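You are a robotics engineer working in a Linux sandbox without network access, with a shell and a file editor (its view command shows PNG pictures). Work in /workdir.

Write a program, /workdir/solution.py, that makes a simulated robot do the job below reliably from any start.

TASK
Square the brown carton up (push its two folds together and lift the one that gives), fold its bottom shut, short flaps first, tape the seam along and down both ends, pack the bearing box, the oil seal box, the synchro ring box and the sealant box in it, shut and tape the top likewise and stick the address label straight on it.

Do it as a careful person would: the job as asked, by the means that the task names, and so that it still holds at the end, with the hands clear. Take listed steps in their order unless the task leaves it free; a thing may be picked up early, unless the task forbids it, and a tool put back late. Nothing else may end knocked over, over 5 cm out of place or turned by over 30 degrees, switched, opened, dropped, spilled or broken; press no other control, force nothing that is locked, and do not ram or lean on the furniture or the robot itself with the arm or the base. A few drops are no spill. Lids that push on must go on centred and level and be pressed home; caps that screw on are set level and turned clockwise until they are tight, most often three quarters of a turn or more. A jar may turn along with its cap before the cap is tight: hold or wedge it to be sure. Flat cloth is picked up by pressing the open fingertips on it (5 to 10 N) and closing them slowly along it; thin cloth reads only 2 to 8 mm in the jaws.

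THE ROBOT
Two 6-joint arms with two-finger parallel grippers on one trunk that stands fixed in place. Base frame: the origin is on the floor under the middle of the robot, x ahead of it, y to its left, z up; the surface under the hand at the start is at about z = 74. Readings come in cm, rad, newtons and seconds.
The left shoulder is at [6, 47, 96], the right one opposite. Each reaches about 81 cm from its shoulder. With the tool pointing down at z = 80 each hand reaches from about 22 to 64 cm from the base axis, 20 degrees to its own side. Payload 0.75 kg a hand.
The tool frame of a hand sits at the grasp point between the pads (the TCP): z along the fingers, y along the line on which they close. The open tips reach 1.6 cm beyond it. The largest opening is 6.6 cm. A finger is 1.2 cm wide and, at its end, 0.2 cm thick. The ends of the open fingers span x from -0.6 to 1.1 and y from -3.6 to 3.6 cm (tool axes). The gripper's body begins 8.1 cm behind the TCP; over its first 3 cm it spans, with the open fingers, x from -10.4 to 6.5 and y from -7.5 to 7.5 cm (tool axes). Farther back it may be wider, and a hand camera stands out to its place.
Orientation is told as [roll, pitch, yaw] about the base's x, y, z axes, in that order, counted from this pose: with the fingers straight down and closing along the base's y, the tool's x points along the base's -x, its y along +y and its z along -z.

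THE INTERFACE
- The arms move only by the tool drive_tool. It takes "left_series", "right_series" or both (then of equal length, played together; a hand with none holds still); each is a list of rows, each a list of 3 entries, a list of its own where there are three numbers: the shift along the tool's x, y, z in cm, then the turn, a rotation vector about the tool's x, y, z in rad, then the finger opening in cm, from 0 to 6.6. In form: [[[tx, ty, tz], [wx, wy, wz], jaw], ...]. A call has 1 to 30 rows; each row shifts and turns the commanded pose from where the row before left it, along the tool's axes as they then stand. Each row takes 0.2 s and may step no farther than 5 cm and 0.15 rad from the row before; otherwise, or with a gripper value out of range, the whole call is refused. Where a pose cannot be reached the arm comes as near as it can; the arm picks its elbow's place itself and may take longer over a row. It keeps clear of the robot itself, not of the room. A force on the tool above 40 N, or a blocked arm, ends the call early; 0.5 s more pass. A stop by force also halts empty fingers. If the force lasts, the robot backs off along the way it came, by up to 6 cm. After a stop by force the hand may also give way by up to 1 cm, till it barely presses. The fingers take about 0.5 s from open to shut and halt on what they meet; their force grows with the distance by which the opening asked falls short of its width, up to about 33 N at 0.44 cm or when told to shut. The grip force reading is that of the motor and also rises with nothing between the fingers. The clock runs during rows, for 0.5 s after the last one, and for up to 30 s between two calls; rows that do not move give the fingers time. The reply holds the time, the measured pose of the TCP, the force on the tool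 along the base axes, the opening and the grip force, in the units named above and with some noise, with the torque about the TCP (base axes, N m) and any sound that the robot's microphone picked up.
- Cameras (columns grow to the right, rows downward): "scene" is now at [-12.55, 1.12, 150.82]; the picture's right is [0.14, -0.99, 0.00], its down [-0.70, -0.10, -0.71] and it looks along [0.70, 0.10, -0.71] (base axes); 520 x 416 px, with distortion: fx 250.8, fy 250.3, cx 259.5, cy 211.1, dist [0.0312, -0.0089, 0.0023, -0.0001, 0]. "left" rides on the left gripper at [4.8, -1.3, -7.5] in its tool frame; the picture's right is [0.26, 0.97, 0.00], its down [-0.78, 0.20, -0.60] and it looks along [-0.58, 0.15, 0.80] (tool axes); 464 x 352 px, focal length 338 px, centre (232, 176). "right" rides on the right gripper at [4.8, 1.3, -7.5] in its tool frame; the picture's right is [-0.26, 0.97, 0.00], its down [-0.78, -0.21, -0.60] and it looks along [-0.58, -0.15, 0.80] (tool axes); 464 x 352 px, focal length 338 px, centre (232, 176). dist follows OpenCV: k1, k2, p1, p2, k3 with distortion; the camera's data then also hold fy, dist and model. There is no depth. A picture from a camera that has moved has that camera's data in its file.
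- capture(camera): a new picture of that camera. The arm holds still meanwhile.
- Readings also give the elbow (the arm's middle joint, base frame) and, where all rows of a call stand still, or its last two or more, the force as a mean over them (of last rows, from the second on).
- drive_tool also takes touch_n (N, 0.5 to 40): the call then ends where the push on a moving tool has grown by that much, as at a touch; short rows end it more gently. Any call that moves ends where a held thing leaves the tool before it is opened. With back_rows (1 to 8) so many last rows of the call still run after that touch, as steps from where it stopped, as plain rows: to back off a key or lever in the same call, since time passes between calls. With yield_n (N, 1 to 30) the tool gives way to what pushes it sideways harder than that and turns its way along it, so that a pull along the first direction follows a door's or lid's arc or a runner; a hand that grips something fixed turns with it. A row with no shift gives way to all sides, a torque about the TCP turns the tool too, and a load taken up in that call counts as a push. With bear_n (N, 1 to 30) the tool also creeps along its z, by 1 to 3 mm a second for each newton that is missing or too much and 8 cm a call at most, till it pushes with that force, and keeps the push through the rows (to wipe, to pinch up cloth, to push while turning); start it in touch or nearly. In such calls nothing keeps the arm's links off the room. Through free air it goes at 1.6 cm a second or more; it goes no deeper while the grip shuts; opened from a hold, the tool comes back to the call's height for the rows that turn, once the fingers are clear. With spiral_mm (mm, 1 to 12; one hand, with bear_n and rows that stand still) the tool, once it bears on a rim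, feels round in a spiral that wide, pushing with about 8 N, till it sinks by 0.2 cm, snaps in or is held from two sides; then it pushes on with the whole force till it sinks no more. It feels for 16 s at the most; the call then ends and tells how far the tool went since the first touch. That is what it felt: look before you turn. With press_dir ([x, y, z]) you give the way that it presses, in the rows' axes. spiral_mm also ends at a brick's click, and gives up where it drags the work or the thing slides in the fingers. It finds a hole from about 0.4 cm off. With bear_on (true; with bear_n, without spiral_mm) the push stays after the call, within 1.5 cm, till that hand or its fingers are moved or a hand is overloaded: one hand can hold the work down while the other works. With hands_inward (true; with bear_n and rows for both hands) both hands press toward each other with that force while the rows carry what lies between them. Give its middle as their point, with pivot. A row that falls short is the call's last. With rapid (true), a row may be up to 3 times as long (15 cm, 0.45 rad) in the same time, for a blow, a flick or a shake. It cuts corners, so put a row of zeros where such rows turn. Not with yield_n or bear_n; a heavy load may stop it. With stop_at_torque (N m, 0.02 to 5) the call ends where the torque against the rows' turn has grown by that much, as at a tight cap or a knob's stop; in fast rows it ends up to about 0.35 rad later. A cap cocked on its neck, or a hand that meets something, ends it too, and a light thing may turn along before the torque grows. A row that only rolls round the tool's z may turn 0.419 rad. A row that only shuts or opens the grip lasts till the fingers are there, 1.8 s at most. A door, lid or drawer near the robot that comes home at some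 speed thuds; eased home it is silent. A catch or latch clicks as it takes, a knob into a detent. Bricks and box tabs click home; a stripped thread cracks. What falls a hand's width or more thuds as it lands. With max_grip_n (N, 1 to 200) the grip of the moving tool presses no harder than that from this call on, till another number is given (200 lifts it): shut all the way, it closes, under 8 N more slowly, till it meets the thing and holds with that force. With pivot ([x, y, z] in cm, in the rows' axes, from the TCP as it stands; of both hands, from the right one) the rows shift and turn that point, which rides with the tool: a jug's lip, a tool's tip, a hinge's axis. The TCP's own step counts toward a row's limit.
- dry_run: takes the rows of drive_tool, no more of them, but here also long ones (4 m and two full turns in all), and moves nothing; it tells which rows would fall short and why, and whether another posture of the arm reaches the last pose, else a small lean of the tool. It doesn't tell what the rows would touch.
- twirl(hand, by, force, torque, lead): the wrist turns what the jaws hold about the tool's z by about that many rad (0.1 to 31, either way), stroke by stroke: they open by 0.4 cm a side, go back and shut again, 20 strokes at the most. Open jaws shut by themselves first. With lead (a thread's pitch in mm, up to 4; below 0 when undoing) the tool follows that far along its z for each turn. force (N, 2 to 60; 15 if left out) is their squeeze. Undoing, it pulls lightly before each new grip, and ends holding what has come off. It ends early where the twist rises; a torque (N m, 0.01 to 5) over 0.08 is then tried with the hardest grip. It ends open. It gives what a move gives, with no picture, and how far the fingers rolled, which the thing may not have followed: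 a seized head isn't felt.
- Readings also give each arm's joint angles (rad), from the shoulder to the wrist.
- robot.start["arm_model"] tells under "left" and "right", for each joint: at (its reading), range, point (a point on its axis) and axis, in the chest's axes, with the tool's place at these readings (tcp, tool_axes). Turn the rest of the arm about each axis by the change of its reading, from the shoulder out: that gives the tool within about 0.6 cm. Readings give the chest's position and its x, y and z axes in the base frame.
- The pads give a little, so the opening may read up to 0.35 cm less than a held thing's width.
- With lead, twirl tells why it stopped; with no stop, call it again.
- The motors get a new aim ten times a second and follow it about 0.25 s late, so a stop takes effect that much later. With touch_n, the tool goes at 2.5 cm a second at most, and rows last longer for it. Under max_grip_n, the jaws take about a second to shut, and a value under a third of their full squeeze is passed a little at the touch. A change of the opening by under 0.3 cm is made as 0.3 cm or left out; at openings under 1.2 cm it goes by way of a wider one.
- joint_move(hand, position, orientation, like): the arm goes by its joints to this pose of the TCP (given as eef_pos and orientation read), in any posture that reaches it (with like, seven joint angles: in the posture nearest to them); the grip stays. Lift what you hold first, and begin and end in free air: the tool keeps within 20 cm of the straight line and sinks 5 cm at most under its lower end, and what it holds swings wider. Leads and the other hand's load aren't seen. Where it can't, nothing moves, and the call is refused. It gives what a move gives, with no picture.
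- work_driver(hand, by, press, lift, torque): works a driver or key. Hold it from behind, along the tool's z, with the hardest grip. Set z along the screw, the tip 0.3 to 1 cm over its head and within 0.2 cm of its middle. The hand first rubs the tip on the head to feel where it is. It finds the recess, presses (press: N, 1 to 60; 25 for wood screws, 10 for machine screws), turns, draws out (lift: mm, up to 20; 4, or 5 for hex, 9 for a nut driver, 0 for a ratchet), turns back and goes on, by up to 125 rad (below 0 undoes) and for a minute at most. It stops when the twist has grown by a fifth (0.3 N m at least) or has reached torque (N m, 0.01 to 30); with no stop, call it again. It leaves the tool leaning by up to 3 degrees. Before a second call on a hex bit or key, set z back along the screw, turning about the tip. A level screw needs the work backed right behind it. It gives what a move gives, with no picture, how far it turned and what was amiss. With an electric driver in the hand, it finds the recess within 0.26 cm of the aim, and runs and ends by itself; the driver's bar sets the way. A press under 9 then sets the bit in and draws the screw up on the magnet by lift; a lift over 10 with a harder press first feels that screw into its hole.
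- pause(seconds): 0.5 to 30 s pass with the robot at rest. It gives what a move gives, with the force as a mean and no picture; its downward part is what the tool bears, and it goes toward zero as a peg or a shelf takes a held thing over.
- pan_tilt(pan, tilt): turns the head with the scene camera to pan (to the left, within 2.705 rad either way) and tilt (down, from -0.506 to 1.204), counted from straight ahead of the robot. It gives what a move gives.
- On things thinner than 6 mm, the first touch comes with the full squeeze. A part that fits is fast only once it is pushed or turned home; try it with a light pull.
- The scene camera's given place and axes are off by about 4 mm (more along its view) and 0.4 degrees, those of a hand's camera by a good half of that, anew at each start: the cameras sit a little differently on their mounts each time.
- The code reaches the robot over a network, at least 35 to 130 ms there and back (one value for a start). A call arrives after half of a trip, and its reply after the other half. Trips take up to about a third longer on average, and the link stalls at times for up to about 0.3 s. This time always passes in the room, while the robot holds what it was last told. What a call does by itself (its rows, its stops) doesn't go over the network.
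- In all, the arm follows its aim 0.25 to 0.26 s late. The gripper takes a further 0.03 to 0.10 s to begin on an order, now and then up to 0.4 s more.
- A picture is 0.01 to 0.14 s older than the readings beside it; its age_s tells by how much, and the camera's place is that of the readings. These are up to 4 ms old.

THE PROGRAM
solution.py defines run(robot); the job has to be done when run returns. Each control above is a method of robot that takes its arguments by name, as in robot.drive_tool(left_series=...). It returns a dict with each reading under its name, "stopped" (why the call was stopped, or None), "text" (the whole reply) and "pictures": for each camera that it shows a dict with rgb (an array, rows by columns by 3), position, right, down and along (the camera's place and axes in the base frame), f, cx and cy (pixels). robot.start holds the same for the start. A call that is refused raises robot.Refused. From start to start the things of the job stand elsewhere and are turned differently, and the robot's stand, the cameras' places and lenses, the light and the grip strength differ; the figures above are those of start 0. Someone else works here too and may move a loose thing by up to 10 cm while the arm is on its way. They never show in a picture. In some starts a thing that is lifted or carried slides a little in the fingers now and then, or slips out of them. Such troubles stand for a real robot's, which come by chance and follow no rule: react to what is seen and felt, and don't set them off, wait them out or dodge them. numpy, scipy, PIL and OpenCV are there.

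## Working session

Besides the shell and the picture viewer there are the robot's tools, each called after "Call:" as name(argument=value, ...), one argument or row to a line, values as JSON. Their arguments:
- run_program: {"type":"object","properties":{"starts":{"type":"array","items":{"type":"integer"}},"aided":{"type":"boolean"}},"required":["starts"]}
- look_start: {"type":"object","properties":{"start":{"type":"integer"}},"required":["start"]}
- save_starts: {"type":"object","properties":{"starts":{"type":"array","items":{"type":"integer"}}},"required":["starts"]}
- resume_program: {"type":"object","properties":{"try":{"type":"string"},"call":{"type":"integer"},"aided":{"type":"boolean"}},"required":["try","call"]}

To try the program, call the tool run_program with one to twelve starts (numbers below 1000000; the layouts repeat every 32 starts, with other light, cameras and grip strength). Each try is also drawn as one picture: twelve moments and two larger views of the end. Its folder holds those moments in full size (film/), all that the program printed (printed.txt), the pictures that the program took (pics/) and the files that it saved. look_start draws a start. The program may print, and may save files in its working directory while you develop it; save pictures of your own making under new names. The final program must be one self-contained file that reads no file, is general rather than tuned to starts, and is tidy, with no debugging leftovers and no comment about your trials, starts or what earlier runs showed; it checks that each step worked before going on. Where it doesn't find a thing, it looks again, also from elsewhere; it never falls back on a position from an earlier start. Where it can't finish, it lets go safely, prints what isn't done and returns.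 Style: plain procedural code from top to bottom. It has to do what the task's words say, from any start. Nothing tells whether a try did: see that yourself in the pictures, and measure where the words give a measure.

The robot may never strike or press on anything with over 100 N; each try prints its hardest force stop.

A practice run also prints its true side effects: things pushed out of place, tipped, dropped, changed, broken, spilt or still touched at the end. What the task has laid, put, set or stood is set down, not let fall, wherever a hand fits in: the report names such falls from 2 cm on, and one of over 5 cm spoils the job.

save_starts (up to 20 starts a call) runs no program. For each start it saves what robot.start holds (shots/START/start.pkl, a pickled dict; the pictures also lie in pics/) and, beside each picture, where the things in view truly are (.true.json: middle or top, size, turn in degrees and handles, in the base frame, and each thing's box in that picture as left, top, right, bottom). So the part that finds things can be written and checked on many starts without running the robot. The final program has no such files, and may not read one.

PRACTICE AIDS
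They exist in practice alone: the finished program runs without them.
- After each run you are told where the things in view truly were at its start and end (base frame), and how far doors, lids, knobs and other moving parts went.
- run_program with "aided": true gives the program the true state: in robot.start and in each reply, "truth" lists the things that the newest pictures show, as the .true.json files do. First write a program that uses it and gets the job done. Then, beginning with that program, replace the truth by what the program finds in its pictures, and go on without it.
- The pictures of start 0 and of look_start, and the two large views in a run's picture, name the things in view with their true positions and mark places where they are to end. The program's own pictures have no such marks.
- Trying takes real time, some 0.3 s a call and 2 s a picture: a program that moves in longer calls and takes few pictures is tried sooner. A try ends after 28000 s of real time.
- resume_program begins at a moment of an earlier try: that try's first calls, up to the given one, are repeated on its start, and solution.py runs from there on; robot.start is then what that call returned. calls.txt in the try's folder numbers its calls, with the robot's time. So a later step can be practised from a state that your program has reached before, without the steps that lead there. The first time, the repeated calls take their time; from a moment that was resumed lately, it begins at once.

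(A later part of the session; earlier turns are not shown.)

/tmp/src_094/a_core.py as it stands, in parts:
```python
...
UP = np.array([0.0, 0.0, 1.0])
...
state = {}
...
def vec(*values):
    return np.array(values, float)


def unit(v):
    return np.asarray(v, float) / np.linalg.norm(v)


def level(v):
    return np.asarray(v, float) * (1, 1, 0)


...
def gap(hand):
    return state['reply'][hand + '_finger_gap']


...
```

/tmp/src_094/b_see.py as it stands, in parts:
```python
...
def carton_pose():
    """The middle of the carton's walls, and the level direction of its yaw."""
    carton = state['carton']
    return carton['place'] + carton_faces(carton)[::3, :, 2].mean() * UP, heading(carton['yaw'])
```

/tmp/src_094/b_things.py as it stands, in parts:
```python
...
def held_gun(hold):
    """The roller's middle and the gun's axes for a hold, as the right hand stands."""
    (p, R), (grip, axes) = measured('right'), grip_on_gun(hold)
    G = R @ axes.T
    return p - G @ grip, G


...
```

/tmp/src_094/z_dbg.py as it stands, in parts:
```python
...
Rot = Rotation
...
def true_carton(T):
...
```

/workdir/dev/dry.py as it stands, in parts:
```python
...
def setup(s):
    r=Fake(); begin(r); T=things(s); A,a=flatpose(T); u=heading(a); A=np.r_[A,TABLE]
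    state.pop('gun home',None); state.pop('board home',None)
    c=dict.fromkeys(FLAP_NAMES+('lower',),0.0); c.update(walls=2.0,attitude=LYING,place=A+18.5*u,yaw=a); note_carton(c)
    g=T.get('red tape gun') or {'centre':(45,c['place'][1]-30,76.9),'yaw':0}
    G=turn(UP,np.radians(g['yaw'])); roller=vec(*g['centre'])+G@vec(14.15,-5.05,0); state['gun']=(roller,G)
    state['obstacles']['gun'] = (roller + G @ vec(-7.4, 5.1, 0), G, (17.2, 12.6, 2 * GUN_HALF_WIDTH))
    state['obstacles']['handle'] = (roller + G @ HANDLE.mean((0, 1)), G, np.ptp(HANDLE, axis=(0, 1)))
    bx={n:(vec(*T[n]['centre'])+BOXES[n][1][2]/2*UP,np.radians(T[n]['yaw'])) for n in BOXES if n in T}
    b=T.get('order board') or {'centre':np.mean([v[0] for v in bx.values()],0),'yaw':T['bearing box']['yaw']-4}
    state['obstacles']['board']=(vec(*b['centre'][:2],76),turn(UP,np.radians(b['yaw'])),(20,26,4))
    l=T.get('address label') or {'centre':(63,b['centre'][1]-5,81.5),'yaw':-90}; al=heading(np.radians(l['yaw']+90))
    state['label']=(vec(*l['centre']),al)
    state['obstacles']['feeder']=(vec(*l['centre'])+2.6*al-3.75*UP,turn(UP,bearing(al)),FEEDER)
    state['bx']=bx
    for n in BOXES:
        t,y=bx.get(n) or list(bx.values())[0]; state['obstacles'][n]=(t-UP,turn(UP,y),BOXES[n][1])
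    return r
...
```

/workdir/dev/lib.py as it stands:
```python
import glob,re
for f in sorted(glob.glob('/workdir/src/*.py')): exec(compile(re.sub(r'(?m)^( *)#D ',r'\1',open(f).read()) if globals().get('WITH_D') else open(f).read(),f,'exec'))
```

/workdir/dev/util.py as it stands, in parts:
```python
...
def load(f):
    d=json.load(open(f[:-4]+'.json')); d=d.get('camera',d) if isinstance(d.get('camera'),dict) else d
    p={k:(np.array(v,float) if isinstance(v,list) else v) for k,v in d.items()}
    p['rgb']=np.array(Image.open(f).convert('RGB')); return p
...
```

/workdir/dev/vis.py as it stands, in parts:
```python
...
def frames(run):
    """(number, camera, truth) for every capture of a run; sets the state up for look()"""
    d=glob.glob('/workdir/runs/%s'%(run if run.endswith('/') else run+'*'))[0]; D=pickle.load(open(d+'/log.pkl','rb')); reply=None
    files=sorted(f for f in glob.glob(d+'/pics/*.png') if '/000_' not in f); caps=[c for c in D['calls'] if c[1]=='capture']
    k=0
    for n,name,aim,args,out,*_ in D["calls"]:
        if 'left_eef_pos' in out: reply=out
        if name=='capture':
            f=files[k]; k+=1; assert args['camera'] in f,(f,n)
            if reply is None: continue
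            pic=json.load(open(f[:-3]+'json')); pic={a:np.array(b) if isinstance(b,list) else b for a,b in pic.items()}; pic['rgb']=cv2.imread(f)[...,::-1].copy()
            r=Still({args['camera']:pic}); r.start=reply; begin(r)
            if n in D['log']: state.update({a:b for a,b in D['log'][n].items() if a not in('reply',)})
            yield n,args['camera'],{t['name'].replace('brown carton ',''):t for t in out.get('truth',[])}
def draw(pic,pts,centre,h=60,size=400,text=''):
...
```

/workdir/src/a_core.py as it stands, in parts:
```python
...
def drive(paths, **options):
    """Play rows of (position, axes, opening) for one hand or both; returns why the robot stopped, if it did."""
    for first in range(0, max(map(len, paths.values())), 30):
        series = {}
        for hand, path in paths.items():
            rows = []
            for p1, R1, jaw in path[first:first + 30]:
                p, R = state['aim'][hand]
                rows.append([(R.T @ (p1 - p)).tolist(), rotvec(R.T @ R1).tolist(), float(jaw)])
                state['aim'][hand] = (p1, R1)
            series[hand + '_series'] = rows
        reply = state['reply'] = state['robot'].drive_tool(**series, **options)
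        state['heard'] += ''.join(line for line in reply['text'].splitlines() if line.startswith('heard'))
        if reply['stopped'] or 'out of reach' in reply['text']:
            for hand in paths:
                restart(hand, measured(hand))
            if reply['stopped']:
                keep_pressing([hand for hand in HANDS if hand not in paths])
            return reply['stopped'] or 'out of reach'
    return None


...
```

```bash
cd /workdir; for s in 32 34 37 44 52 55 63 41 60; do echo == $s; grep -E "^#[0-9]+ (top|lean|wall|on|away) |tape seam|roller error" runs/094_start$s/out.txt | awk '/lean/{p=1} /tape seam/{print; p=0; next} p' | sed 's/  */ /g; s/up [-0-9\/]* //' | cut -c1-210; done
```

```text
== 32
#242 lean 56 nom [-14.3 -0. -2.7] true [-13.1 2.5 -1.3] tz -0.1 2.17 [40.3 -9.8 86.6] yaw 180 -11,2 -15,0 -14,-2
#253 wall nom [-9.7 0.3 -2.6] true [-11.9 1.4 -4.8] tz 0.3 2.55 [40.4 -9.8 86.6] yaw -180 -13,-2 -13,-2 -12,-2 -12,-2 -11,-2 -10,-2 -10,-2 -9,-2 -9,-2 -8,-2 -7,-2SNAP
#256 on nom [-9.4 0.4 -5. ] true [-11.4 1.7 -7.2] tz -0.5 2.56 [40.8 -9.5 86.6] yaw -179 -7,-3 -7,-4 -7,-5
#263 away nom [-16.9 -12. -2.1] true [-18.2 -10.4 -3. ] tz 0.1 2.35 [41.9 -9.2 86.6] yaw -177 -7,-5 -7,-5 -7,-5 -7,-5 -16,-2
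tape seam 1.00 near 0.00
#755 lean 56 nom [-14.5 0.8 -0.1] true [-13.1 0.1 1. ] tz 0.0 2.17 [ 40.1 -11.3 79.2] yaw -2 -11,2 -15,0 -14,-2
#764 wall nom [-12.4 0.4 -3.1] true [-12.1 -0.6 -3.1] tz -0.5 2.26 [ 40.1 -11.3 79.2] yaw -2 -13,-2 -13,-2 -12,-2 -12,-2 -11,-2+
#768 on nom [-10.3 0.3 -5.6] true [-11.9 -0.6 -7.4] tz -0.7 2.5 [ 40.1 -11.3 79.2] yaw -2 -10,-3+ -10,-4+SNAP -10,-5
#775 away nom [-16.8 -12.1 -2.3] true [-18.4 -11.3 -3.3] tz -0.6 2.4 [ 40.2 -11.3 79.2] yaw -2 -9,-5 -9,-5 -9,-5 -9,-5 -16,-2SNAP
tape seam 1.00 near 1.00
== 34
#237 lean 59 nom [-13.3 -0.1 -1. ] true [-12.9 -1.7 -2.1] tz 0.1 2.17 [ 42.3 -10.9 86.6] yaw 177 -11,2 -15,0 -14,-2
#247 wall nom [-9.5 0.5 -1. ] true [-12.1 -1.8 -4.6] tz 0.0 2.43 [ 42.3 -10.9 86.6] yaw 177 -13,-2 -13,-2 -12,-2 -12,-2 -11,-2 -10,-2 -10,-2 -9,-2 -9,-2SNAP -8,-2
#250 on nom [-8.5 0.1 -3.2] true [-11. -1.8 -7.1] tz -0.7 2.47 [ 43.1 -11.1 86.6] yaw 178 -8,-3 -8,-4 -8,-5
#257 away nom [-15.6 -12. -1.3] true [-18.4 -11.1 -2.9] tz -0.1 2.32 [ 44. -11.1 86.6] yaw 180 -7,-5 -7,-5 -7,-5 -7,-5 -16,-2
tape seam 1.00 near 0.00
#725 lean 56 nom [-12.9 1.4 -0.2] true [-12.1 -1.5 -1.2] tz -0.9 2.17 [ 41.5 -11.2 79.2] yaw -6 -11,2 -15,0 -14,-2
#743 wall nom [-8.1 -0. -1.2] true [-12.2 -3.2 -5.4] tz -0.6 2.66 [ 41.5 -11.2 79.2] yaw -6 -13,-2 -13,-2 -12,-2 -12,-2 -11,-2 -10,-2SNAP -10,-2 -9,-2 -9,-2 -8,-2 -7,-2 -7,-2
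#746 on nom [-7.2 0.3 -3.4] true [-11.2 -3.2 -7.9] tz -1.4 2.66 [ 43.5 -11.2 79.2] yaw -3 -7,-3 -7,-4 -7,-5
#753 away nom [-16.2 -11.8 -1.3] true [-18.1 -11.9 -3.1] tz -0.1 2.32 [ 43.5 -11.2 79.2] yaw -3 -6,-5 -6,-5 -6,-5 -6,-5 -16,-2
tape seam 1.00 near 0.00
== 37
#282 lean 56 nom [-13.2 0.3 -0.9] true [-14. 0.6 0.3] tz -0.3 2.17 [ 39. -10.5 86.6] yaw 175 -11,2 -15,0 -14,-2
#291 wall nom [-9.3 -0. -1.4] true [-11.9 -0.6 -2.2] tz 0.2 2.34 [ 39. -10.5 86.6] yaw 175 -13,-2 -13,-2 -12,-2 -12,-2 -11,-2 -10,-2 -10,-2 -9,-2 -9,-2+
#294 on nom [-8.9 0.1 -4.1] true [-12. -0.6 -5.4] tz -0.5 2.38 [ 39. -10.5 86.6] yaw 175 -8,-3 -8,-4+ -8,-5
#299 away nom [-15.5 -12. -1.2] true [-18.3 -12.2 -2.3] tz -0.1 2.38 [ 39. -10.3 86.6] yaw 175 -8,-5 -8,-5SNAP -16,-2
tape seam 1.00 near 1.00
== 44
#256 lean 59 nom [-14.4 -0.2 -3. ] true [-14.1 -0. -4. ] tz 0.7 2.16 [40.3 -9.1 86.6] yaw -178 -11,2 -15,0 -14,-2
#263 wall nom [-11.6 0.1 -3. ] true [-12.2 -0.2 -5.2] tz 1.2 2.27 [40.3 -9.1 86.6] yaw -178 -13,-2 -13,-2 -12,-2 -12,-2 -11,-2 -10,-2 -10,-2+
#266 on nom [-10.8 0.2 -5.3] true [-12. -0.7 -8.1] tz 0.6 2.35 [40.3 -9.1 86.6] yaw -178 -10,-3 -10,-4 -10,-5
#273 away nom [-17.3 -11.9 -2.1] true [-18.8 -10.9 -3.4] tz 0.7 2.35 [40.3 -9.1 86.6] yaw -177 -9,-5 -9,-5 -9,-5 -9,-5 -16,-2SNAP
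tape seam 1.00 near 1.00
#786 lean 56 nom [-14.4 -0.3 -2.6] true [-14.1 -0.1 -3.5] tz 0.8 2.16 [ 40.6 -10.8 79.2] yaw 2 -11,2 -15,0 -14,-2
#793 wall nom [-11.4 0.1 -2.8] true [-12. -0.3 -4.8] tz 1.2 2.29 [ 40.6 -10.8 79.2] yaw 2 -13,-2 -13,-2 -12,-2 -12,-2 -11,-2 -10,-2 -10,-2+
#796 on nom [-11. 0. -5.4] true [-12.1 -0.1 -7.8] tz 1.1 2.31 [ 40.6 -10.8 79.2] yaw 2 -10,-3+SNAP -10,-4 -10,-5
#803 away nom [-17.1 -11.8 -1.8] true [-18.9 -10.8 -3.5] tz 0.8 2.37 [ 40.6 -10.8 79.2] yaw 2 -9,-5 -9,-5 -9,-5 -9,-5 -16,-2SNAP
tape seam 1.00 near 1.00
== 52
#238 lean 68 nom [-14.1 -0.4 -1.9] true [-16.2 -2.6 -0.6] tz 0.9 2.16 [ 41.1 -10.8 86.6] yaw -173 -11,2 -15,0 -14,-2
#250 wall nom [-8.2 0.2 -1.6] true [-12.3 -3. -3.4] tz 1.2 2.42 [ 41.1 -10.8 86.6] yaw -173 -13,-2 -13,-2 -12,-2 -12,-2 -11,-2 -10,-2 -10,-2 -9,-2 -9,-2 -8,-2 -7,-2 -7,-2
#253 on nom [-7.6 -0.1 -4.9] true [-12.2 -3.4 -6.1] tz 1.4 2.44 [ 41.1 -10.8 86.6] yaw -173 -7,-3 -7,-4 -7,-5
#257 away nom [-16.3 -11.9 -1.5] true [-20.6 -13.6 -2. ] tz 0.7 2.44 [ 41.1 -10.8 86.6] yaw -173 -6,-5SNAP -16,-2
tape seam 1.00 near 0.00
#733 lean 68 nom [-13.7 0.4 -0.9] true [-15.9 -0.7 0.2] tz 0.0 2.16 [ 41.3 -11.8 79.2] yaw 4 -11,2 -15,0 -14,-2
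#742 wall nom [-9.6 0.6 -1.4] true [-12. -0.6 -0.6] tz 0.2 2.16 [ 41.3 -11.8 79.2] yaw 4 -13,-2 -13,-2 -12,-2 -12,-2 -11,-2 -10,-2 -10,-2 -9,-2 -9,-2+
#745 on nom [-9.2 -0.4 -4.9] true [-11.9 -1.6 -4.4] tz 0.7 2.22 [ 41.3 -11.8 79.2] yaw 3 -8,-3 -8,-4+ -8,-5
#750 away nom [-15.8 -11.8 -1.1] true [-19. -13.6 -1. ] tz -0.0 2.32 [ 41.3 -11.8 79.2] yaw 3 -8,-5 -8,-5SNAP -16,-2
tape seam 1.00 near 1.00
== 55
#422 lean 59 nom [-14.7 -0.3 -3.4] true [-13.7 -1.6 -3.3] tz 1.0 2.18 [ 39.3 -15. 86.4] yaw -174 -11,2 -15,0 -14,-2
#434 wall nom [-8.5 -0.2 -3.2] true [-10.8 -1.4 -6.6] tz 1.5 2.62 [ 40.4 -15. 86.4] yaw -172 -13,-2 -13,-2 -12,-2 -12,-2 -11,-2 -10,-2 -10,-2 -9,-2 -9,-2 -8,-2 -7,-2SNAP -7,-2
#437 on nom [-7.5 0.2 -4.9] true [-9.8 -1.7 -8.5] tz 0.5 2.62 [ 41.6 -14.8 86.4] yaw -171 -7,-3 -7,-4 -7,-5
#444 away nom [-18.1 -11.9 -2.8] true [-18.9 -11.1 -3.7] tz 0.8 2.35 [ 42.3 -14.7 86.4] yaw -169 -6,-5 -6,-5 -6,-5 -6,-5 -16,-2
tape seam 1.00 near 0.00
#967 lean 56 nom [-14.5 0.2 -2.3] true [-13. -0.4 -2.5] tz 0.0 2.18 [ 38.1 -17.7 79.2] yaw 3 -11,2 -15,0 -14,-2
#972 wall nom [-12.8 0. -3.1] true [-12. -0.5 -4.3] tz 0.5 2.27 [ 38.1 -17.7 79.2] yaw 3 -13,-2 -13,-2 -12,-2 -12,-2 -11,-2+
#975 on nom [-12.2 -0.1 -5.9] true [-12. -0.7 -7.7] tz 0.1 2.33 [ 38.1 -17.7 79.2] yaw 3 -11,-3+SNAP -11,-4+ -11,-5
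#983 away nom [-18.3 -10.7 -3.2] true [-18.5 -9.4 -4.2] tz 0.0 2.31 [ 38.2 -17.7 79.2] yaw 3 -10,-5 -10,-5 -10,-5 -10,-5 -16,-2SNAP
tape seam 1.00 near 1.00
== 63
#265 lean 68 nom [-13.6 -0.3 -1.3] true [-15.5 0.8 -1.8] tz 0.9 2.18 [ 41.6 -11. 86.6] yaw 178 -11,2 -15,0 -14,-2
#273 wall nom [-10.2 0.4 -1.4] true [-12.4 1.3 -2.3] tz 1.2 2.18 [ 41.6 -11. 86.6] yaw 178 -13,-2 -13,-2 -12,-2 -12,-2 -11,-2 -10,-2 -10,-2 -9,-2+
#276 on nom [-9.6 0. -3.9] true [-12.2 -0.1 -5. ] tz 1.2 2.21 [ 41.6 -11. 86.6] yaw 178 -9,-3 -9,-4+ -9,-5
#281 away nom [-15.7 -11.9 -0.9] true [-18.9 -12.2 -1.8] tz 0.6 2.27 [ 41.6 -11. 86.6] yaw 178 -9,-5 -9,-5SNAP -16,-2
tape seam 1.00 near 1.00
== 41
#300 lean 56 nom [-14.5 -0.3 -2.9] true [-13.9 3.9 -2.8] tz 0.8 2.17 [ 37. -16.8 86.6] yaw 180 -11,2 -15,0 -14,-2
#312 wall nom [-8.5 -0. -2.5] true [-10.8 4.4 -5.7] tz 0.9 2.5 [ 38.6 -16.5 86.6] yaw -178 -13,-2 -13,-2 -12,-2 -12,-2 -11,-2 -10,-2 -10,-2 -9,-2 -9,-2SNAP -8,-2 -7,-2 -7,-2
#315 on nom [-8.1 0.4 -4.7] true [-10.6 4.9 -7.9] tz 0.4 2.5 [ 39. -16.4 86.6] yaw -177 -7,-3 -7,-4 -7,-5
#322 away nom [-17.2 -11.8 -2.2] true [-19.4 -8. -4.9] tz 0.5 2.42 [ 41.8 -16.3 86.6] yaw -173 -6,-5 -6,-5 -6,-5 -6,-5 -16,-2
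tape seam 1.00 near 0.00
== 60
#270 lean 56 nom [-14.7 -0.2 -2.8] true [-12.4 -1.7 -3.7] tz 0.8 2.16 [ 38.8 -17. 86.6] yaw 177 -11,2 -15,0 -14,-2
#282 wall nom [-8.8 0.4 -2.3] true [-10.4 -1.3 -6.5] tz 1.1 2.59 [ 40.8 -16.6 86.6] yaw -180 -13,-2 -13,-2 -12,-2 -12,-2 -11,-2 -10,-2SNAP -10,-2 -9,-2 -9,-2 -8,-2 -7,-2 -7,-2
#285 on nom [-7.6 -0.4 -5. ] true [-9.1 -2.3 -9.1] tz 0.3 2.62 [ 43.1 -16.4 86.6] yaw -176 -7,-3 -7,-4 -7,-5
#292 away nom [-17.1 -11.8 -2.1] true [-18.4 -10.7 -4.9] tz 0.6 2.4 [ 43.8 -15.3 86.5] yaw -175 -6,-5 -6,-5 -6,-5 -6,-5 -16,-2
tape seam 1.00 near 0.00
```

```bash
cd /workdir; cat > /tmp/t8.py <<'E'
exec(open('/workdir/dev/vis.py').read())
import re
RUN=sys.argv[1]
def gun_true(T,Gm):
    t=T['red tape gun']; d=vec(*t['centre'])-vec(*t['handles'][0])
    G=Rot.align_vectors([d,Gm[:,1]],[vec(9.35,1.7,0),vec(0,1,0)],weights=[1,10])[0].as_matrix()
    return vec(*t['centre'])+G@vec(14.15,-5.05,0),G
for s in map(int,sys.argv[2:]):
    D=pickle.load(open('/workdir/runs/%s_start%d/log.pkl'%(RUN,s),'rb')); C={c[0]:c for c in D['calls']}
    txt=open('/workdir/runs/%s_start%d/out.txt'%(RUN,s)).read()
    out=str(s)
    for n,tag,res in re.findall(r'#(\d+) (hover|beside|wall|on|over|top|lean|away) |tape seam [\d.]+ near ([\d.]+)',txt):
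        if res: print(out,'=>',res); out=str(s); continue
        n=int(n); state.update(D['log'][n]); T={t['name'].replace('brown carton ',''):t for t in C[n][4].get('truth',[])} if 'truth' in C[n][4] else {}
        if tag in('away','on','beside'): continue
        try:
            o,R,th=true_carton(T); c=o+R@vec(11,0,7.5); f=unit(level(R[:,0])); f*=np.sign(f[0]); nn=np.cross(UP,f)
            ro,Gm=held_gun(state['hold']); r,G=gun_true(T,Gm); m,fb=carton_pose(); nb=np.cross(UP,fb)
            out+=' | %s %.1f [b%.1f n%.1f sw%.1f]'%(tag,(r-c)@nn,(r-c)@nn-(r-m)@nb,(ro-m)@nb,state['hold'][2])
        except Exception as e: out+=' | %s ?'%tag
E
python3 /tmp/t8.py 094 32 33 34 37 38 41 44 50 52 55 60 63
```

```text
32 | over ? | over ? | hover -13.2 [b0.3 n-13.9 sw3.0] | wall 0.6 [b0.3 n-0.3 sw3.0] | over 0.4 [b0.2 n0.0 sw3.0] | top 0.1 [b0.2 n0.0 sw3.0] | top -0.1 [b0.0 n-0.2 sw3.0] | lean 2.5 [b-0.0 n-0.0 sw0.2] | wall 1.4 [b0.0 n0.3 sw0.2] => 0.00
32 | hover -13.2 [b0.3 n-13.6 sw3.3] | wall 0.4 [b0.3 n-0.2 sw3.3] | over 0.9 [b0.3 n-0.1 sw3.3] | top 0.4 [b0.2 n-0.5 sw3.3] | top 0.3 [b-0.0 n-0.2 sw3.3] | lean 0.1 [b-0.0 n0.8 sw3.8] | wall -0.6 [b-0.0 n0.4 sw3.8] => 1.00
33 | over 13.6 [b0.5 n18.6 sw3.8] | over 13.4 [b0.3 n18.9 sw3.8] | hover -13.1 [b0.0 n-13.2 sw1.6] | wall -0.2 [b0.0 n-0.5 sw1.6] | over 0.4 [b0.0 n0.1 sw1.6] | top -0.2 [b-0.0 n0.0 sw1.6] | top -0.3 [b0.1 n0.1 sw1.6] | lean -2.2 [b0.0 n0.8 sw3.8] | wall -3.2 [b1.0 n-0.3 sw3.8] => 0.00
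33 | hover -13.3 [b0.2 n-13.2 sw1.5] | wall -0.3 [b0.2 n-0.5 sw1.5] | over 1.3 [b0.1 n0.1 sw1.5] | top 0.3 [b0.1 n0.0 sw1.5] | top -0.2 [b0.1 n-0.0 sw1.5] | lean -0.9 [b0.1 n1.4 sw2.8] | wall -2.1 [b0.1 n0.7 sw2.8] => 0.14
34 | over ? | over ? | hover -13.5 [b0.3 n-13.9 sw1.3] | wall 0.1 [b0.3 n-0.6 sw1.3] | over 0.1 [b-0.3 n-0.1 sw1.3] | top -0.2 [b-0.5 n0.0 sw1.3] | top -1.6 [b-1.0 n-0.5 sw1.3] | lean -2.7 [b-1.0 n-0.1 sw2.4] | wall -2.8 [b-1.0 n0.5 sw2.4] => 0.00
34 | hover -13.3 [b0.1 n-13.4 sw1.0] | wall -0.2 [b0.1 n-0.3 sw1.0] | over 0.6 [b0.1 n0.1 sw1.0] | top -0.5 [b0.1 n-0.3 sw1.0] | top -0.3 [b0.2 n0.0 sw1.0] | lean -1.3 [b0.2 n1.4 sw3.0] | wall -3.0 [b0.2 n-0.0 sw3.0] => 0.00
37 | over ? | over ? | hover -12.7 [b0.5 n-13.9 sw0.4] | wall 1.1 [b0.5 n-0.2 sw0.4] | over 1.6 [b0.5 n0.1 sw0.4] | top 0.8 [b-0.0 n-0.0 sw0.4] | top 0.4 [b-0.2 n-0.1 sw0.4] | lean 0.3 [b-0.2 n0.3 sw1.4] | wall -0.8 [b-0.2 n-0.0 sw1.4] => 1.00
38 | over ? | over ? | hover -12.5 [b0.2 n-12.7 sw0.9] | wall -0.0 [b0.3 n-0.3 sw0.9] | over -0.5 [b-0.6 n-0.3 sw0.9] | top -1.4 [b-0.9 n-0.1 sw0.9] | top -1.6 [b-0.9 n-0.1 sw0.9] | lean -2.1 [b-0.9 n2.3 sw4.2] | wall -4.4 [b-0.2 n0.2 sw4.2] => 0.00
38 | hover -13.6 [b0.1 n-14.0 sw1.2] | wall 0.1 [b0.0 n-0.2 sw1.2] | over 1.0 [b0.0 n-0.1 sw1.2] | top 0.0 [b-0.5 n-0.2 sw1.2] | top -0.5 [b-1.0 n-0.0 sw1.2] | lean -1.9 [b-1.4 n-0.2 sw1.2] | wall -1.9 [b-0.9 n0.3 sw1.2] => 0.00
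38 | hover -13.0 [b0.1 n-12.9 sw0.4] | wall -0.1 [b0.1 n-0.3 sw0.4] | over 0.2 [b0.1 n-0.1 sw0.4] | top -0.1 [b0.2 n-0.1 sw0.4] | top -0.2 [b0.2 n-0.0 sw0.4] | lean -1.1 [b0.2 n-0.5 sw0.4] | wall -0.6 [b0.2 n0.3 sw0.4] => 1.00
41 | over ? | over ? | hover -13.0 [b0.7 n-13.7 sw0.8] | wall 0.4 [b0.7 n-0.0 sw0.8] | over 0.8 [b0.7 n-0.1 sw0.8] | top 0.1 [b0.3 n-0.1 sw0.8] | top -0.7 [b-0.5 n-0.1 sw0.8] | lean 3.3 [b-0.6 n-0.3 sw-2.6] | wall 4.1 [b-0.4 n-0.0 sw-2.6] => 0.00
44 | over ? | over ? | hover -14.1 [b0.6 n-13.9 sw1.6] | wall -0.3 [b0.6 n-0.5 sw1.6] | over 0.9 [b0.5 n0.0 sw1.6] | top -0.4 [b-0.1 n0.0 sw1.6] | top -1.1 [b-0.7 n-0.0 sw1.6] | lean -0.8 [b-0.8 n-0.2 sw1.6] | wall -1.0 [b-0.7 n0.1 sw1.6] => 1.00
44 | hover -14.8 [b0.2 n-14.3 sw1.4] | wall -0.6 [b0.2 n-0.5 sw1.4] | over 0.9 [b0.2 n-0.3 sw1.4] | top 0.3 [b0.2 n0.2 sw1.4] | top 0.1 [b0.1 n-0.0 sw1.4] | lean -0.0 [b0.1 n-0.3 sw1.4] | wall -0.2 [b0.1 n0.1 sw1.4] => 1.00
50 | over ? | over ? | hover -12.4 [b0.2 n-13.3 sw1.4] | wall 0.3 [b0.2 n-0.1 sw1.4] | over 1.2 [b0.3 n0.1 sw1.4] | top 0.7 [b0.3 n-0.1 sw1.4] | top 0.7 [b0.2 n-0.0 sw1.4] | lean 4.0 [b0.2 n-0.2 sw-1.2] | wall 4.5 [b0.0 n0.3 sw-1.2] => 0.00
52 | over 16.5 [b-4.8 n15.6 sw-1.2] | over 16.0 [b-5.2 n15.8 sw-1.2] | hover -13.4 [b0.3 n-14.0 sw0.6] | wall 0.2 [b0.3 n-0.5 sw0.6] | over 0.9 [b0.2 n0.1 sw0.6] | top 0.8 [b0.2 n-0.1 sw0.6] | top 0.7 [b0.1 n-0.1 sw0.6] | lean -2.5 [b0.1 n-0.4 sw4.4] | wall -2.9 [b0.1 n0.2 sw4.4] => 0.00
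52 | hover -13.2 [b0.6 n-14.3 sw0.7] | wall 0.9 [b0.6 n-0.5 sw0.7] | over 1.7 [b0.6 n0.1 sw0.7] | top 1.1 [b0.6 n-0.3 sw0.7] | top 1.0 [b0.5 n-0.3 sw0.7] | lean -0.2 [b0.5 n0.4 sw3.4] | wall -0.0 [b0.5 n0.6 sw3.4] => 1.00
55 | over ? | over ? | hover -13.0 [b0.2 n-12.8 sw2.9] | wall -0.4 [b0.2 n-0.3 sw2.9] | over -0.1 [b0.2 n-0.3 sw2.9] | top -0.8 [b0.2 n-0.3 sw2.9] | top -1.2 [b-0.5 n-0.1 sw2.9] | lean -2.0 [b-0.5 n-0.3 sw2.9] | wall -1.5 [b-0.1 n-0.2 sw2.9] => 0.00
55 | hover -12.9 [b0.3 n-13.1 sw3.3] | wall 0.2 [b0.4 n-0.2 sw3.3] | over 1.1 [b0.4 n-0.3 sw3.3] | top -0.1 [b0.3 n-0.1 sw3.3] | top -0.1 [b0.2 n0.1 sw3.3] | lean -0.1 [b0.2 n0.2 sw3.3] | wall -0.2 [b0.2 n0.0 sw3.3] => 1.00
60 | over ? | over ? | hover -13.3 [b0.4 n-13.5 sw1.3] | wall -0.3 [b0.4 n-0.4 sw1.3] | over 0.5 [b0.3 n-0.3 sw1.3] | top -0.3 [b0.2 n-0.2 sw1.3] | top -0.9 [b-0.3 n-0.3 sw1.3] | lean -2.0 [b-0.3 n-0.2 sw1.8] | wall -1.4 [b-0.1 n0.4 sw1.8] => 0.00
63 | over ? | over ? | hover -13.1 [b0.1 n-13.7 sw-1.1] | wall -0.0 [b0.1 n-0.8 sw-1.1] | over 0.6 [b0.1 n-0.1 sw-1.1] | top 0.4 [b0.0 n-0.1 sw-1.1] | top -0.4 [b-0.3 n-0.4 sw-1.1] | lean 0.4 [b-0.3 n-0.3 sw-1.4] | wall 1.0 [b-0.3 n0.4 sw-1.4] => 1.00
```

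```bash
cd /workdir; cat > /tmp/t9.py <<'E'
exec(open('/workdir/dev/vis.py').read())
import re
RUN=sys.argv[1]
def gun_true(T,Gm):
    t=T['red tape gun']; d=vec(*t['centre'])-vec(*t['handles'][0])
    G=Rot.align_vectors([d,Gm[:,1]],[vec(9.35,1.7,0),vec(0,1,0)],weights=[1,10])[0].as_matrix()
    return vec(*t['centre'])+G@vec(14.15,-5.05,0),G
def rel(T,Gm):
    o,R,th=true_carton(T); c=o+R@vec(11,0,7.5); f=unit(level(R[:,0])); f*=np.sign(f[0]); nn=np.cross(UP,f)
    r,G=gun_true(T,Gm); return vec((r-c)@f,(r-c)@nn,r[2]-84.8),np.degrees(np.arctan2(G[:,0]@f,-G[2,0])),np.degrees(np.arcsin(G[:,2]@f)),np.degrees(np.arcsin(G[2,2]))
for s in map(int,sys.argv[2:]):
    D=pickle.load(open('/workdir/runs/%s_start%d/log.pkl'%(RUN,s),'rb')); C={c[0]:c for c in D['calls']}
    txt=open('/workdir/runs/%s_start%d/out.txt'%(RUN,s)).read()
    for a,b,res in re.findall(r'(?s)#(\d+) top (?:(?! top ).)*?#(\d+) wall .*?near ([\d.]+)',txt):
        a,b=int(a),int(b); state.update(D['log'][a]); out=[]
        for n in range(a-2,b+1):
            if n not in C or C[n][1]!='drive_tool': continue
            state['reply']=C[n][4]; T={t['name'].replace('brown carton ',''):t for t in C[n][4].get('truth',[])}
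            try: r,lean,yw,rl=rel(T,held_gun(state['hold'])[1])
            except Exception: continue
            hd=''.join(l[7:11] for l in C[n][4]['text'].split('\n') if l.startswith('heard'))
            if n<=a or r[0]>-12.9 and r[2]<1 and len(out)<7: out.append('%s%.1f,%.1f,%.1f L%.0f g%.2f%s'%('T' if n<=a else '',*r,lean,gap('right')-state['loose'],' '+hd if hd else ''))
        print(s,res,' | '.join(out))
E
python3 /tmp/t9.py 094 32 33 34 37 38 41 44 50 52 55 60 63; grep -h "handle" runs/094_start{32,41,52,55}/out.txt | cut -c1-60 | paste - - - - | head -12
```

```text
32 0.00 T-8.4,0.2,8.2 L30 g0.00 rip | T-10.1,0.0,8.2 L31 g0.00 rip | T-12.4,-0.1,7.3 L28 g0.00
32 1.00 T-8.3,0.6,0.9 L30 g0.00 rip | T-10.2,0.5,0.8 L31 g0.00 rip | T-12.0,0.3,0.3 L29 g0.00 | -12.1,-0.4,0.7 L29 g0.00 | -12.8,0.4,0.5 L56 g0.00 | -12.7,0.2,0.1 L56 g0.00 | -12.4,0.2,-0.2 L57 g0.00
33 0.00 T-7.7,-0.3,8.3 L29 g0.00 rip | T-9.8,-0.3,8.2 L28 g0.00 | T-10.2,-0.3,8.2 L30 g0.03
33 0.14 T-7.1,-0.3,0.9 L29 g0.00 rip | T-8.9,-0.2,0.8 L29 g0.00 rip | T-10.1,-0.2,0.9 L29 g0.00 rip | -12.9,-0.9,-0.1 L22 g0.00 | -12.7,-0.2,0.9 L53 g0.00 | -12.6,-0.3,0.2 L53 g0.00 | -12.4,-0.4,-0.1 L54 g0.00
34 0.00 T-8.2,-1.0,8.2 L24 g0.00 rip | T-10.0,-1.0,8.2 L24 g0.00 rip | T-12.6,-1.6,7.0 L21 g0.00
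34 0.00 T-7.8,-0.3,0.8 L24 g0.00 rip | T-9.7,-0.4,0.8 L25 g0.00 rip | T-10.6,-0.3,0.8 L25 g0.00 | -12.9,-1.3,-0.4 L19 g0.00 | -12.7,-1.3,-1.2 L53 g0.00 | -12.8,-1.6,-1.6 L52 g0.00 | -12.5,-1.6,-1.5 L53 g0.00
37 1.00 T-8.4,0.5,8.2 L30 g0.00 rip | T-10.1,0.7,8.2 L31 g0.00 rip | T-11.8,0.4,7.8 L30 g0.00
38 0.00 T-9.0,-1.6,8.2 L34 g0.17 | T-9.9,-1.5,8.1 L34 g0.17 | T-10.9,-1.6,8.1 L34 g0.17
38 0.00 T-8.0,-0.4,8.1 L27 g0.00 rip | T-9.6,-0.4,8.0 L28 g0.00 rip | T-10.6,-0.5,8.0 L28 g0.00
38 1.00 T-7.6,0.1,0.8 L27 g0.00 rip | T-9.7,-0.3,0.8 L27 g0.00 rip | T-10.2,-0.2,0.8 L28 g0.00 | -12.5,-0.4,0.7 L23 g0.00 | -12.7,-1.1,-2.6 L59 g0.00 | -12.5,-0.8,-2.7 L58 g0.00 | -12.4,-0.7,-2.8 L57 g0.00
41 0.00 T-8.9,-0.3,8.2 L36 g0.09 rip | T-9.8,-0.4,8.1 L36 g0.09 rip | T-10.7,-0.7,8.1 L37 g0.09
44 1.00 T-7.7,-1.0,8.2 L31 g0.05 rip | T-9.6,-0.9,8.3 L33 g0.05 rip | T-10.5,-1.1,8.3 L33 g0.05
44 1.00 T-8.9,-0.2,0.9 L34 g0.09 rip | T-10.0,-0.3,0.7 L34 g0.09 rip | T-13.7,0.1,-0.6 L27 g-0.04 | -12.6,0.4,-3.4 L58 g0.00 | -12.5,0.4,-3.7 L57 g0.00 | -12.5,0.5,-4.0 L56 g0.00 | -12.5,0.2,-4.5 L54 g0.02
50 0.00 T-8.9,0.5,8.2 L38 g0.11 rip | T-9.8,0.6,8.2 L38 g0.11 | T-10.3,0.7,8.2 L39 g0.11 rip
52 0.00 T-8.9,0.8,8.3 L29 g0.00 rip | T-10.8,0.6,8.2 L30 g0.00 rip | T-12.3,0.7,7.3 L28 g0.00
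52 1.00 T-8.6,1.3,0.9 L30 g0.00 rip | T-10.8,1.4,0.8 L30 g0.00 rip | T-12.5,1.0,0.0 L28 g0.00 | -12.5,-0.7,-0.5 L69 g0.00 | -12.6,-0.3,-0.7 L68 g0.00 | -12.4,-0.0,-0.6 L68 g0.00 rip
55 0.00 T-8.5,-1.3,8.0 L30 g0.00 rip | T-10.3,-1.1,8.0 L31 g0.00 rip | T-12.5,-1.2,7.1 L27 g0.00 | -12.4,-1.7,0.9 L47 g0.35 | -12.3,-1.5,0.5 L45 g0.42 snap | -12.3,-1.5,0.6 L46 g0.44
55 1.00 T-8.0,-0.3,0.8 L31 g0.02 rip | T-9.6,-0.3,0.8 L32 g0.02 rip | T-10.5,-0.1,0.9 L33 g0.02 | -12.5,-0.4,-3.2 L58 g0.00 | -12.5,-0.4,-3.6 L57 g0.00 | -12.5,-0.5,-4.1 L56 g0.00 | -12.4,-0.5,-4.2 L55 g0.02
60 0.00 T-8.1,-0.5,8.2 L28 g-0.03 rip | T-10.0,-0.7,8.3 L29 g-0.03 rip | T-12.8,-0.9,7.1 L24 g0.00 | -12.2,-1.4,0.8 L42 g0.38 | -12.4,-1.4,0.7 L41 g0.38 | -12.4,-1.3,0.7 L41 g0.40 | -12.6,-1.5,0.6 L41 g0.40
63 1.00 T-9.1,0.3,8.2 L26 g0.00 rip | T-10.7,-0.1,8.2 L27 g0.00 rip | T-13.1,-0.4,6.7 L23 g0.00
   handle [18.22 -0.58  2.66  0.03 -0.05] miss 1.5	   handle [17.25 -1.23 -1.35  0.02 -0.12] miss 4.5	   handle [17.88 -0.77 -0.1  -0.07 -0.06] miss 2.0	   handle [18.1  -0.91  3.64  0.09 -0.02] miss 2.0
   handle [18.58 -0.4   2.71  0.02 -0.18] miss 1.9	   handle [18.86 -0.27  2.59 -0.01 -0.22] miss 2.2	   handle [18.78 -0.45  3.14 -0.   -0.19] miss 2.4	   handle [18.89 -0.63  6.3   0.09 -0.03] miss 2.3
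   handle [17.89 -0.33  0.65  0.01  0.2 ] miss 1.1	   handle [18.07 -0.35  0.94  0.01  0.09] miss 1.1	   handle [16.95 -0.7  -2.4  -0.08  0.22] miss 2.6	   handle [17.46 -0.46  3.22  0.06  0.29] miss 6.4
   handle [18.56 -0.25  0.42  0.01 -0.24] miss 1.0	   handle [18.16 -0.44 -1.67 -0.03 -0.17] miss 2.2	   handle [18.89 -0.27  2.16  0.03 -0.21] miss 0.9	   handle [19.29 -0.42  4.81  0.1  -0.02] miss 0.8
   handle [18.68 -0.17  0.81  0.01 -0.23] miss 0.9	   handle [18.29 -0.39 -1.24 -0.02 -0.18] miss 2.9	   handle [18.75 -0.3   1.53  0.01 -0.2 ] miss 0.8	   handle [19.03 -0.42  4.25  0.09  0.03] miss 0.8
   handle [18.07 -0.67  1.6   0.01  0.09] miss 1.3	   handle [18.66 -0.43  2.69  0.   -0.  ] miss 1.4	   handle [17.23 -0.54  2.78  0.   -0.05] miss 4.3	   handle [18.38 -0.95  4.82  0.07  0.28] miss 3.9
   handle [18.39 -0.87  2.41  0.02  0.18] miss 2.4	   handle [18.85 -0.65  3.21  0.02  0.15] miss 2.2	   handle [19.3  -1.43 -4.19 -0.23  0.35] miss 6.9	   handle [16.66 -2.11 -3.29 -0.05  0.7 ] miss 4.8
```

```bash
cd /workdir; sed -i 's/r\[2\]-84.8/r[2]-c[2]-5.4/; s/range(a-2,b+1)/range(a-1,b+1)/; s/r\[0\]>-12.9 and r\[2\]<1 and len(out)<7/n>a+5 and r[0]>-12.75 and len(out)<7/' /tmp/t9.py; python3 /tmp/t9.py 094 32 33 34 37 38 41 44 50 52 55 60 63 | sed 's/ g0.00//g'
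```

```text
32 0.00 T-10.1,0.0,1.0 L31 rip | T-12.4,-0.1,0.1 L28 | -12.7,2.4,-2.3 L55 g0.05 | -12.5,1.9,-3.0 L54 g0.11 | -12.5,1.8,-3.1 L52 g0.16 | -12.4,1.4,-3.5 L50 g0.21 | -12.5,1.3,-4.2 L48 g0.26
32 1.00 T-10.2,0.5,1.0 L31 rip | T-12.0,0.3,0.5 L29 | -12.7,0.2,0.2 L56 | -12.4,0.2,-0.0 L57 | -12.5,0.4,-0.2 L57 | -12.5,-0.0,-1.2 L56 | -12.6,-0.1,-1.9 L55
33 0.00 T-9.8,-0.3,1.0 L28 | T-10.2,-0.3,1.0 L30 g0.03 | -12.7,-2.8,-1.9 L55 | -12.7,-2.9,-2.2 L55 | -12.6,-2.7,-2.3 L54 | -12.6,-2.7,-2.3 L54 | -12.7,-3.0,-3.3 L50 g0.10
33 0.14 T-8.9,-0.2,1.0 L29 rip | T-10.1,-0.2,1.1 L29 rip | -12.6,-0.3,0.4 L53 | -12.4,-0.4,0.1 L54 | -12.3,-0.5,-0.2 L54 | -12.4,-0.6,-1.2 L53 | -12.3,-0.9,-1.8 L53
34 0.00 T-10.0,-1.0,1.0 L24 rip | T-12.6,-1.6,-0.2 L21 | -12.6,-2.7,-2.2 L55 | -12.6,-2.5,-2.4 L54 | -12.5,-2.3,-2.7 L53 | -12.5,-2.3,-2.9 L52 g0.03 | -12.6,-2.7,-3.6 L50 g0.11
34 0.00 T-9.7,-0.4,1.0 L25 rip | T-10.6,-0.3,1.0 L25 | -12.7,-1.3,-1.1 L53 | -12.5,-1.6,-1.4 L53 | -12.6,-1.8,-1.6 L52 | -12.5,-1.8,-1.8 L52 | -12.5,-2.1,-2.0 L52
37 1.00 T-10.1,0.7,1.0 L31 rip | T-11.8,0.4,0.6 L30 | -12.7,-0.3,-0.4 L58 | -12.7,0.2,-0.4 L57 | -12.6,-0.3,-1.4 L54 g0.05 | -12.5,-0.6,-1.8 L53 g0.11 | -12.4,-0.8,-2.2 L51 g0.17 rip
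38 0.00 T-9.9,-1.5,1.0 L34 g0.17 | T-10.9,-1.6,0.9 L34 g0.17 | -12.7,-3.4,-2.0 L57 | -12.7,-3.4,-2.2 L56 | -12.7,-3.9,-3.3 L51 g0.13 | -12.7,-4.1,-3.8 L49 g0.15 | -12.7,-4.6,-4.3 L48 g0.26
38 0.00 T-9.6,-0.4,1.0 L28 rip | T-10.6,-0.5,1.0 L28 | -12.7,-1.7,-1.6 L67 | -12.6,-1.3,-1.9 L66 | -12.6,-1.5,-2.1 L65 | -12.5,-1.6,-2.3 L64 g0.05 | -12.6,-1.9,-3.1 L61 g0.09
38 1.00 T-9.7,-0.3,1.0 L27 rip | T-10.2,-0.2,1.0 L28 | -12.7,-1.1,-2.5 L59 | -12.5,-0.8,-2.6 L58 | -12.4,-0.7,-2.6 L57 | -12.4,-0.6,-2.7 L56 rip
41 0.00 T-9.8,-0.4,0.9 L36 g0.09 rip | T-10.7,-0.7,0.9 L37 g0.09 | -12.7,3.7,-5.2 L49 g0.27 | -12.7,3.9,-5.4 L48 g0.29 snap | -12.7,3.9,-5.5 L47 g0.31 | -12.5,4.0,-5.6 L48 g0.33 | -12.6,4.1,-5.7 L47 g0.33
44 1.00 T-9.6,-0.9,1.0 L33 g0.05 rip | T-10.5,-1.1,1.0 L33 g0.05 | -12.7,-0.9,-3.8 L61 | -12.7,-0.6,-4.0 L59 | -12.7,-0.3,-4.3 L58 | -12.6,-0.3,-4.4 L58 g0.02 | -12.6,-1.0,-5.1 L55 g0.11 rip
44 1.00 T-10.0,-0.3,0.9 L34 g0.09 rip | T-13.7,0.1,-0.4 L27 g-0.04 | -12.6,0.4,-3.2 L58 | -12.5,0.4,-3.5 L57 | -12.5,0.5,-3.8 L56 | -12.5,0.2,-4.3 L54 g0.02 | -12.4,-0.2,-4.7 L52 g0.13 rip
50 0.00 T-9.8,0.6,0.9 L38 g0.11 | T-10.3,0.7,0.9 L39 g0.11 rip | -12.6,4.5,-4.8 L48 g0.35 | -12.7,4.5,-4.9 L47 g0.37 snap
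52 0.00 T-10.8,0.6,1.0 L30 rip | T-12.3,0.7,0.1 L28 | -12.7,-1.9,-0.8 L69 | -12.7,-1.6,-1.1 L68 g0.02 | -12.7,-2.0,-1.5 L67 g0.02 | -12.6,-2.0,-2.2 L64 g0.10 | -12.5,-2.7,-3.2 L62 g0.20
52 1.00 T-10.8,1.4,1.0 L30 rip | T-12.5,1.0,0.2 L28 | -12.5,-0.7,-0.4 L69 | -12.6,-0.3,-0.5 L68 | -12.4,-0.0,-0.5 L68 rip
55 0.00 T-10.3,-1.1,1.0 L31 rip | T-12.5,-1.2,0.1 L27 | -12.7,-1.3,-3.0 L59 | -12.7,-1.3,-3.2 L58 | -12.6,-1.4,-3.6 L57 g0.04 | -12.6,-1.6,-4.1 L55 g0.11 | -12.6,-1.8,-4.8 L52 g0.17
55 1.00 T-9.6,-0.3,1.0 L32 g0.02 rip | T-10.5,-0.1,1.0 L33 g0.02 | -12.5,-0.4,-3.1 L58 | -12.5,-0.4,-3.4 L57 | -12.5,-0.5,-3.9 L56 | -12.4,-0.5,-4.0 L55 g0.02 | -12.3,-0.2,-4.2 L53 g0.09 rip
60 0.00 T-10.0,-0.7,1.1 L29 g-0.03 rip | T-12.8,-0.9,-0.1 L24 | -12.5,-2.0,-3.7 L55 g-0.03 | -12.6,-1.9,-4.4 L53 | -12.5,-1.9,-4.5 L51 g0.08 | -12.4,-2.0,-4.8 L49 g0.13 | -12.3,-1.9,-5.3 L47 g0.19
63 1.00 T-10.7,-0.1,1.0 L27 rip | T-13.1,-0.4,-0.5 L23 | -12.7,1.0,-2.1 L65 | -12.7,1.0,-2.2 L65 rip
```

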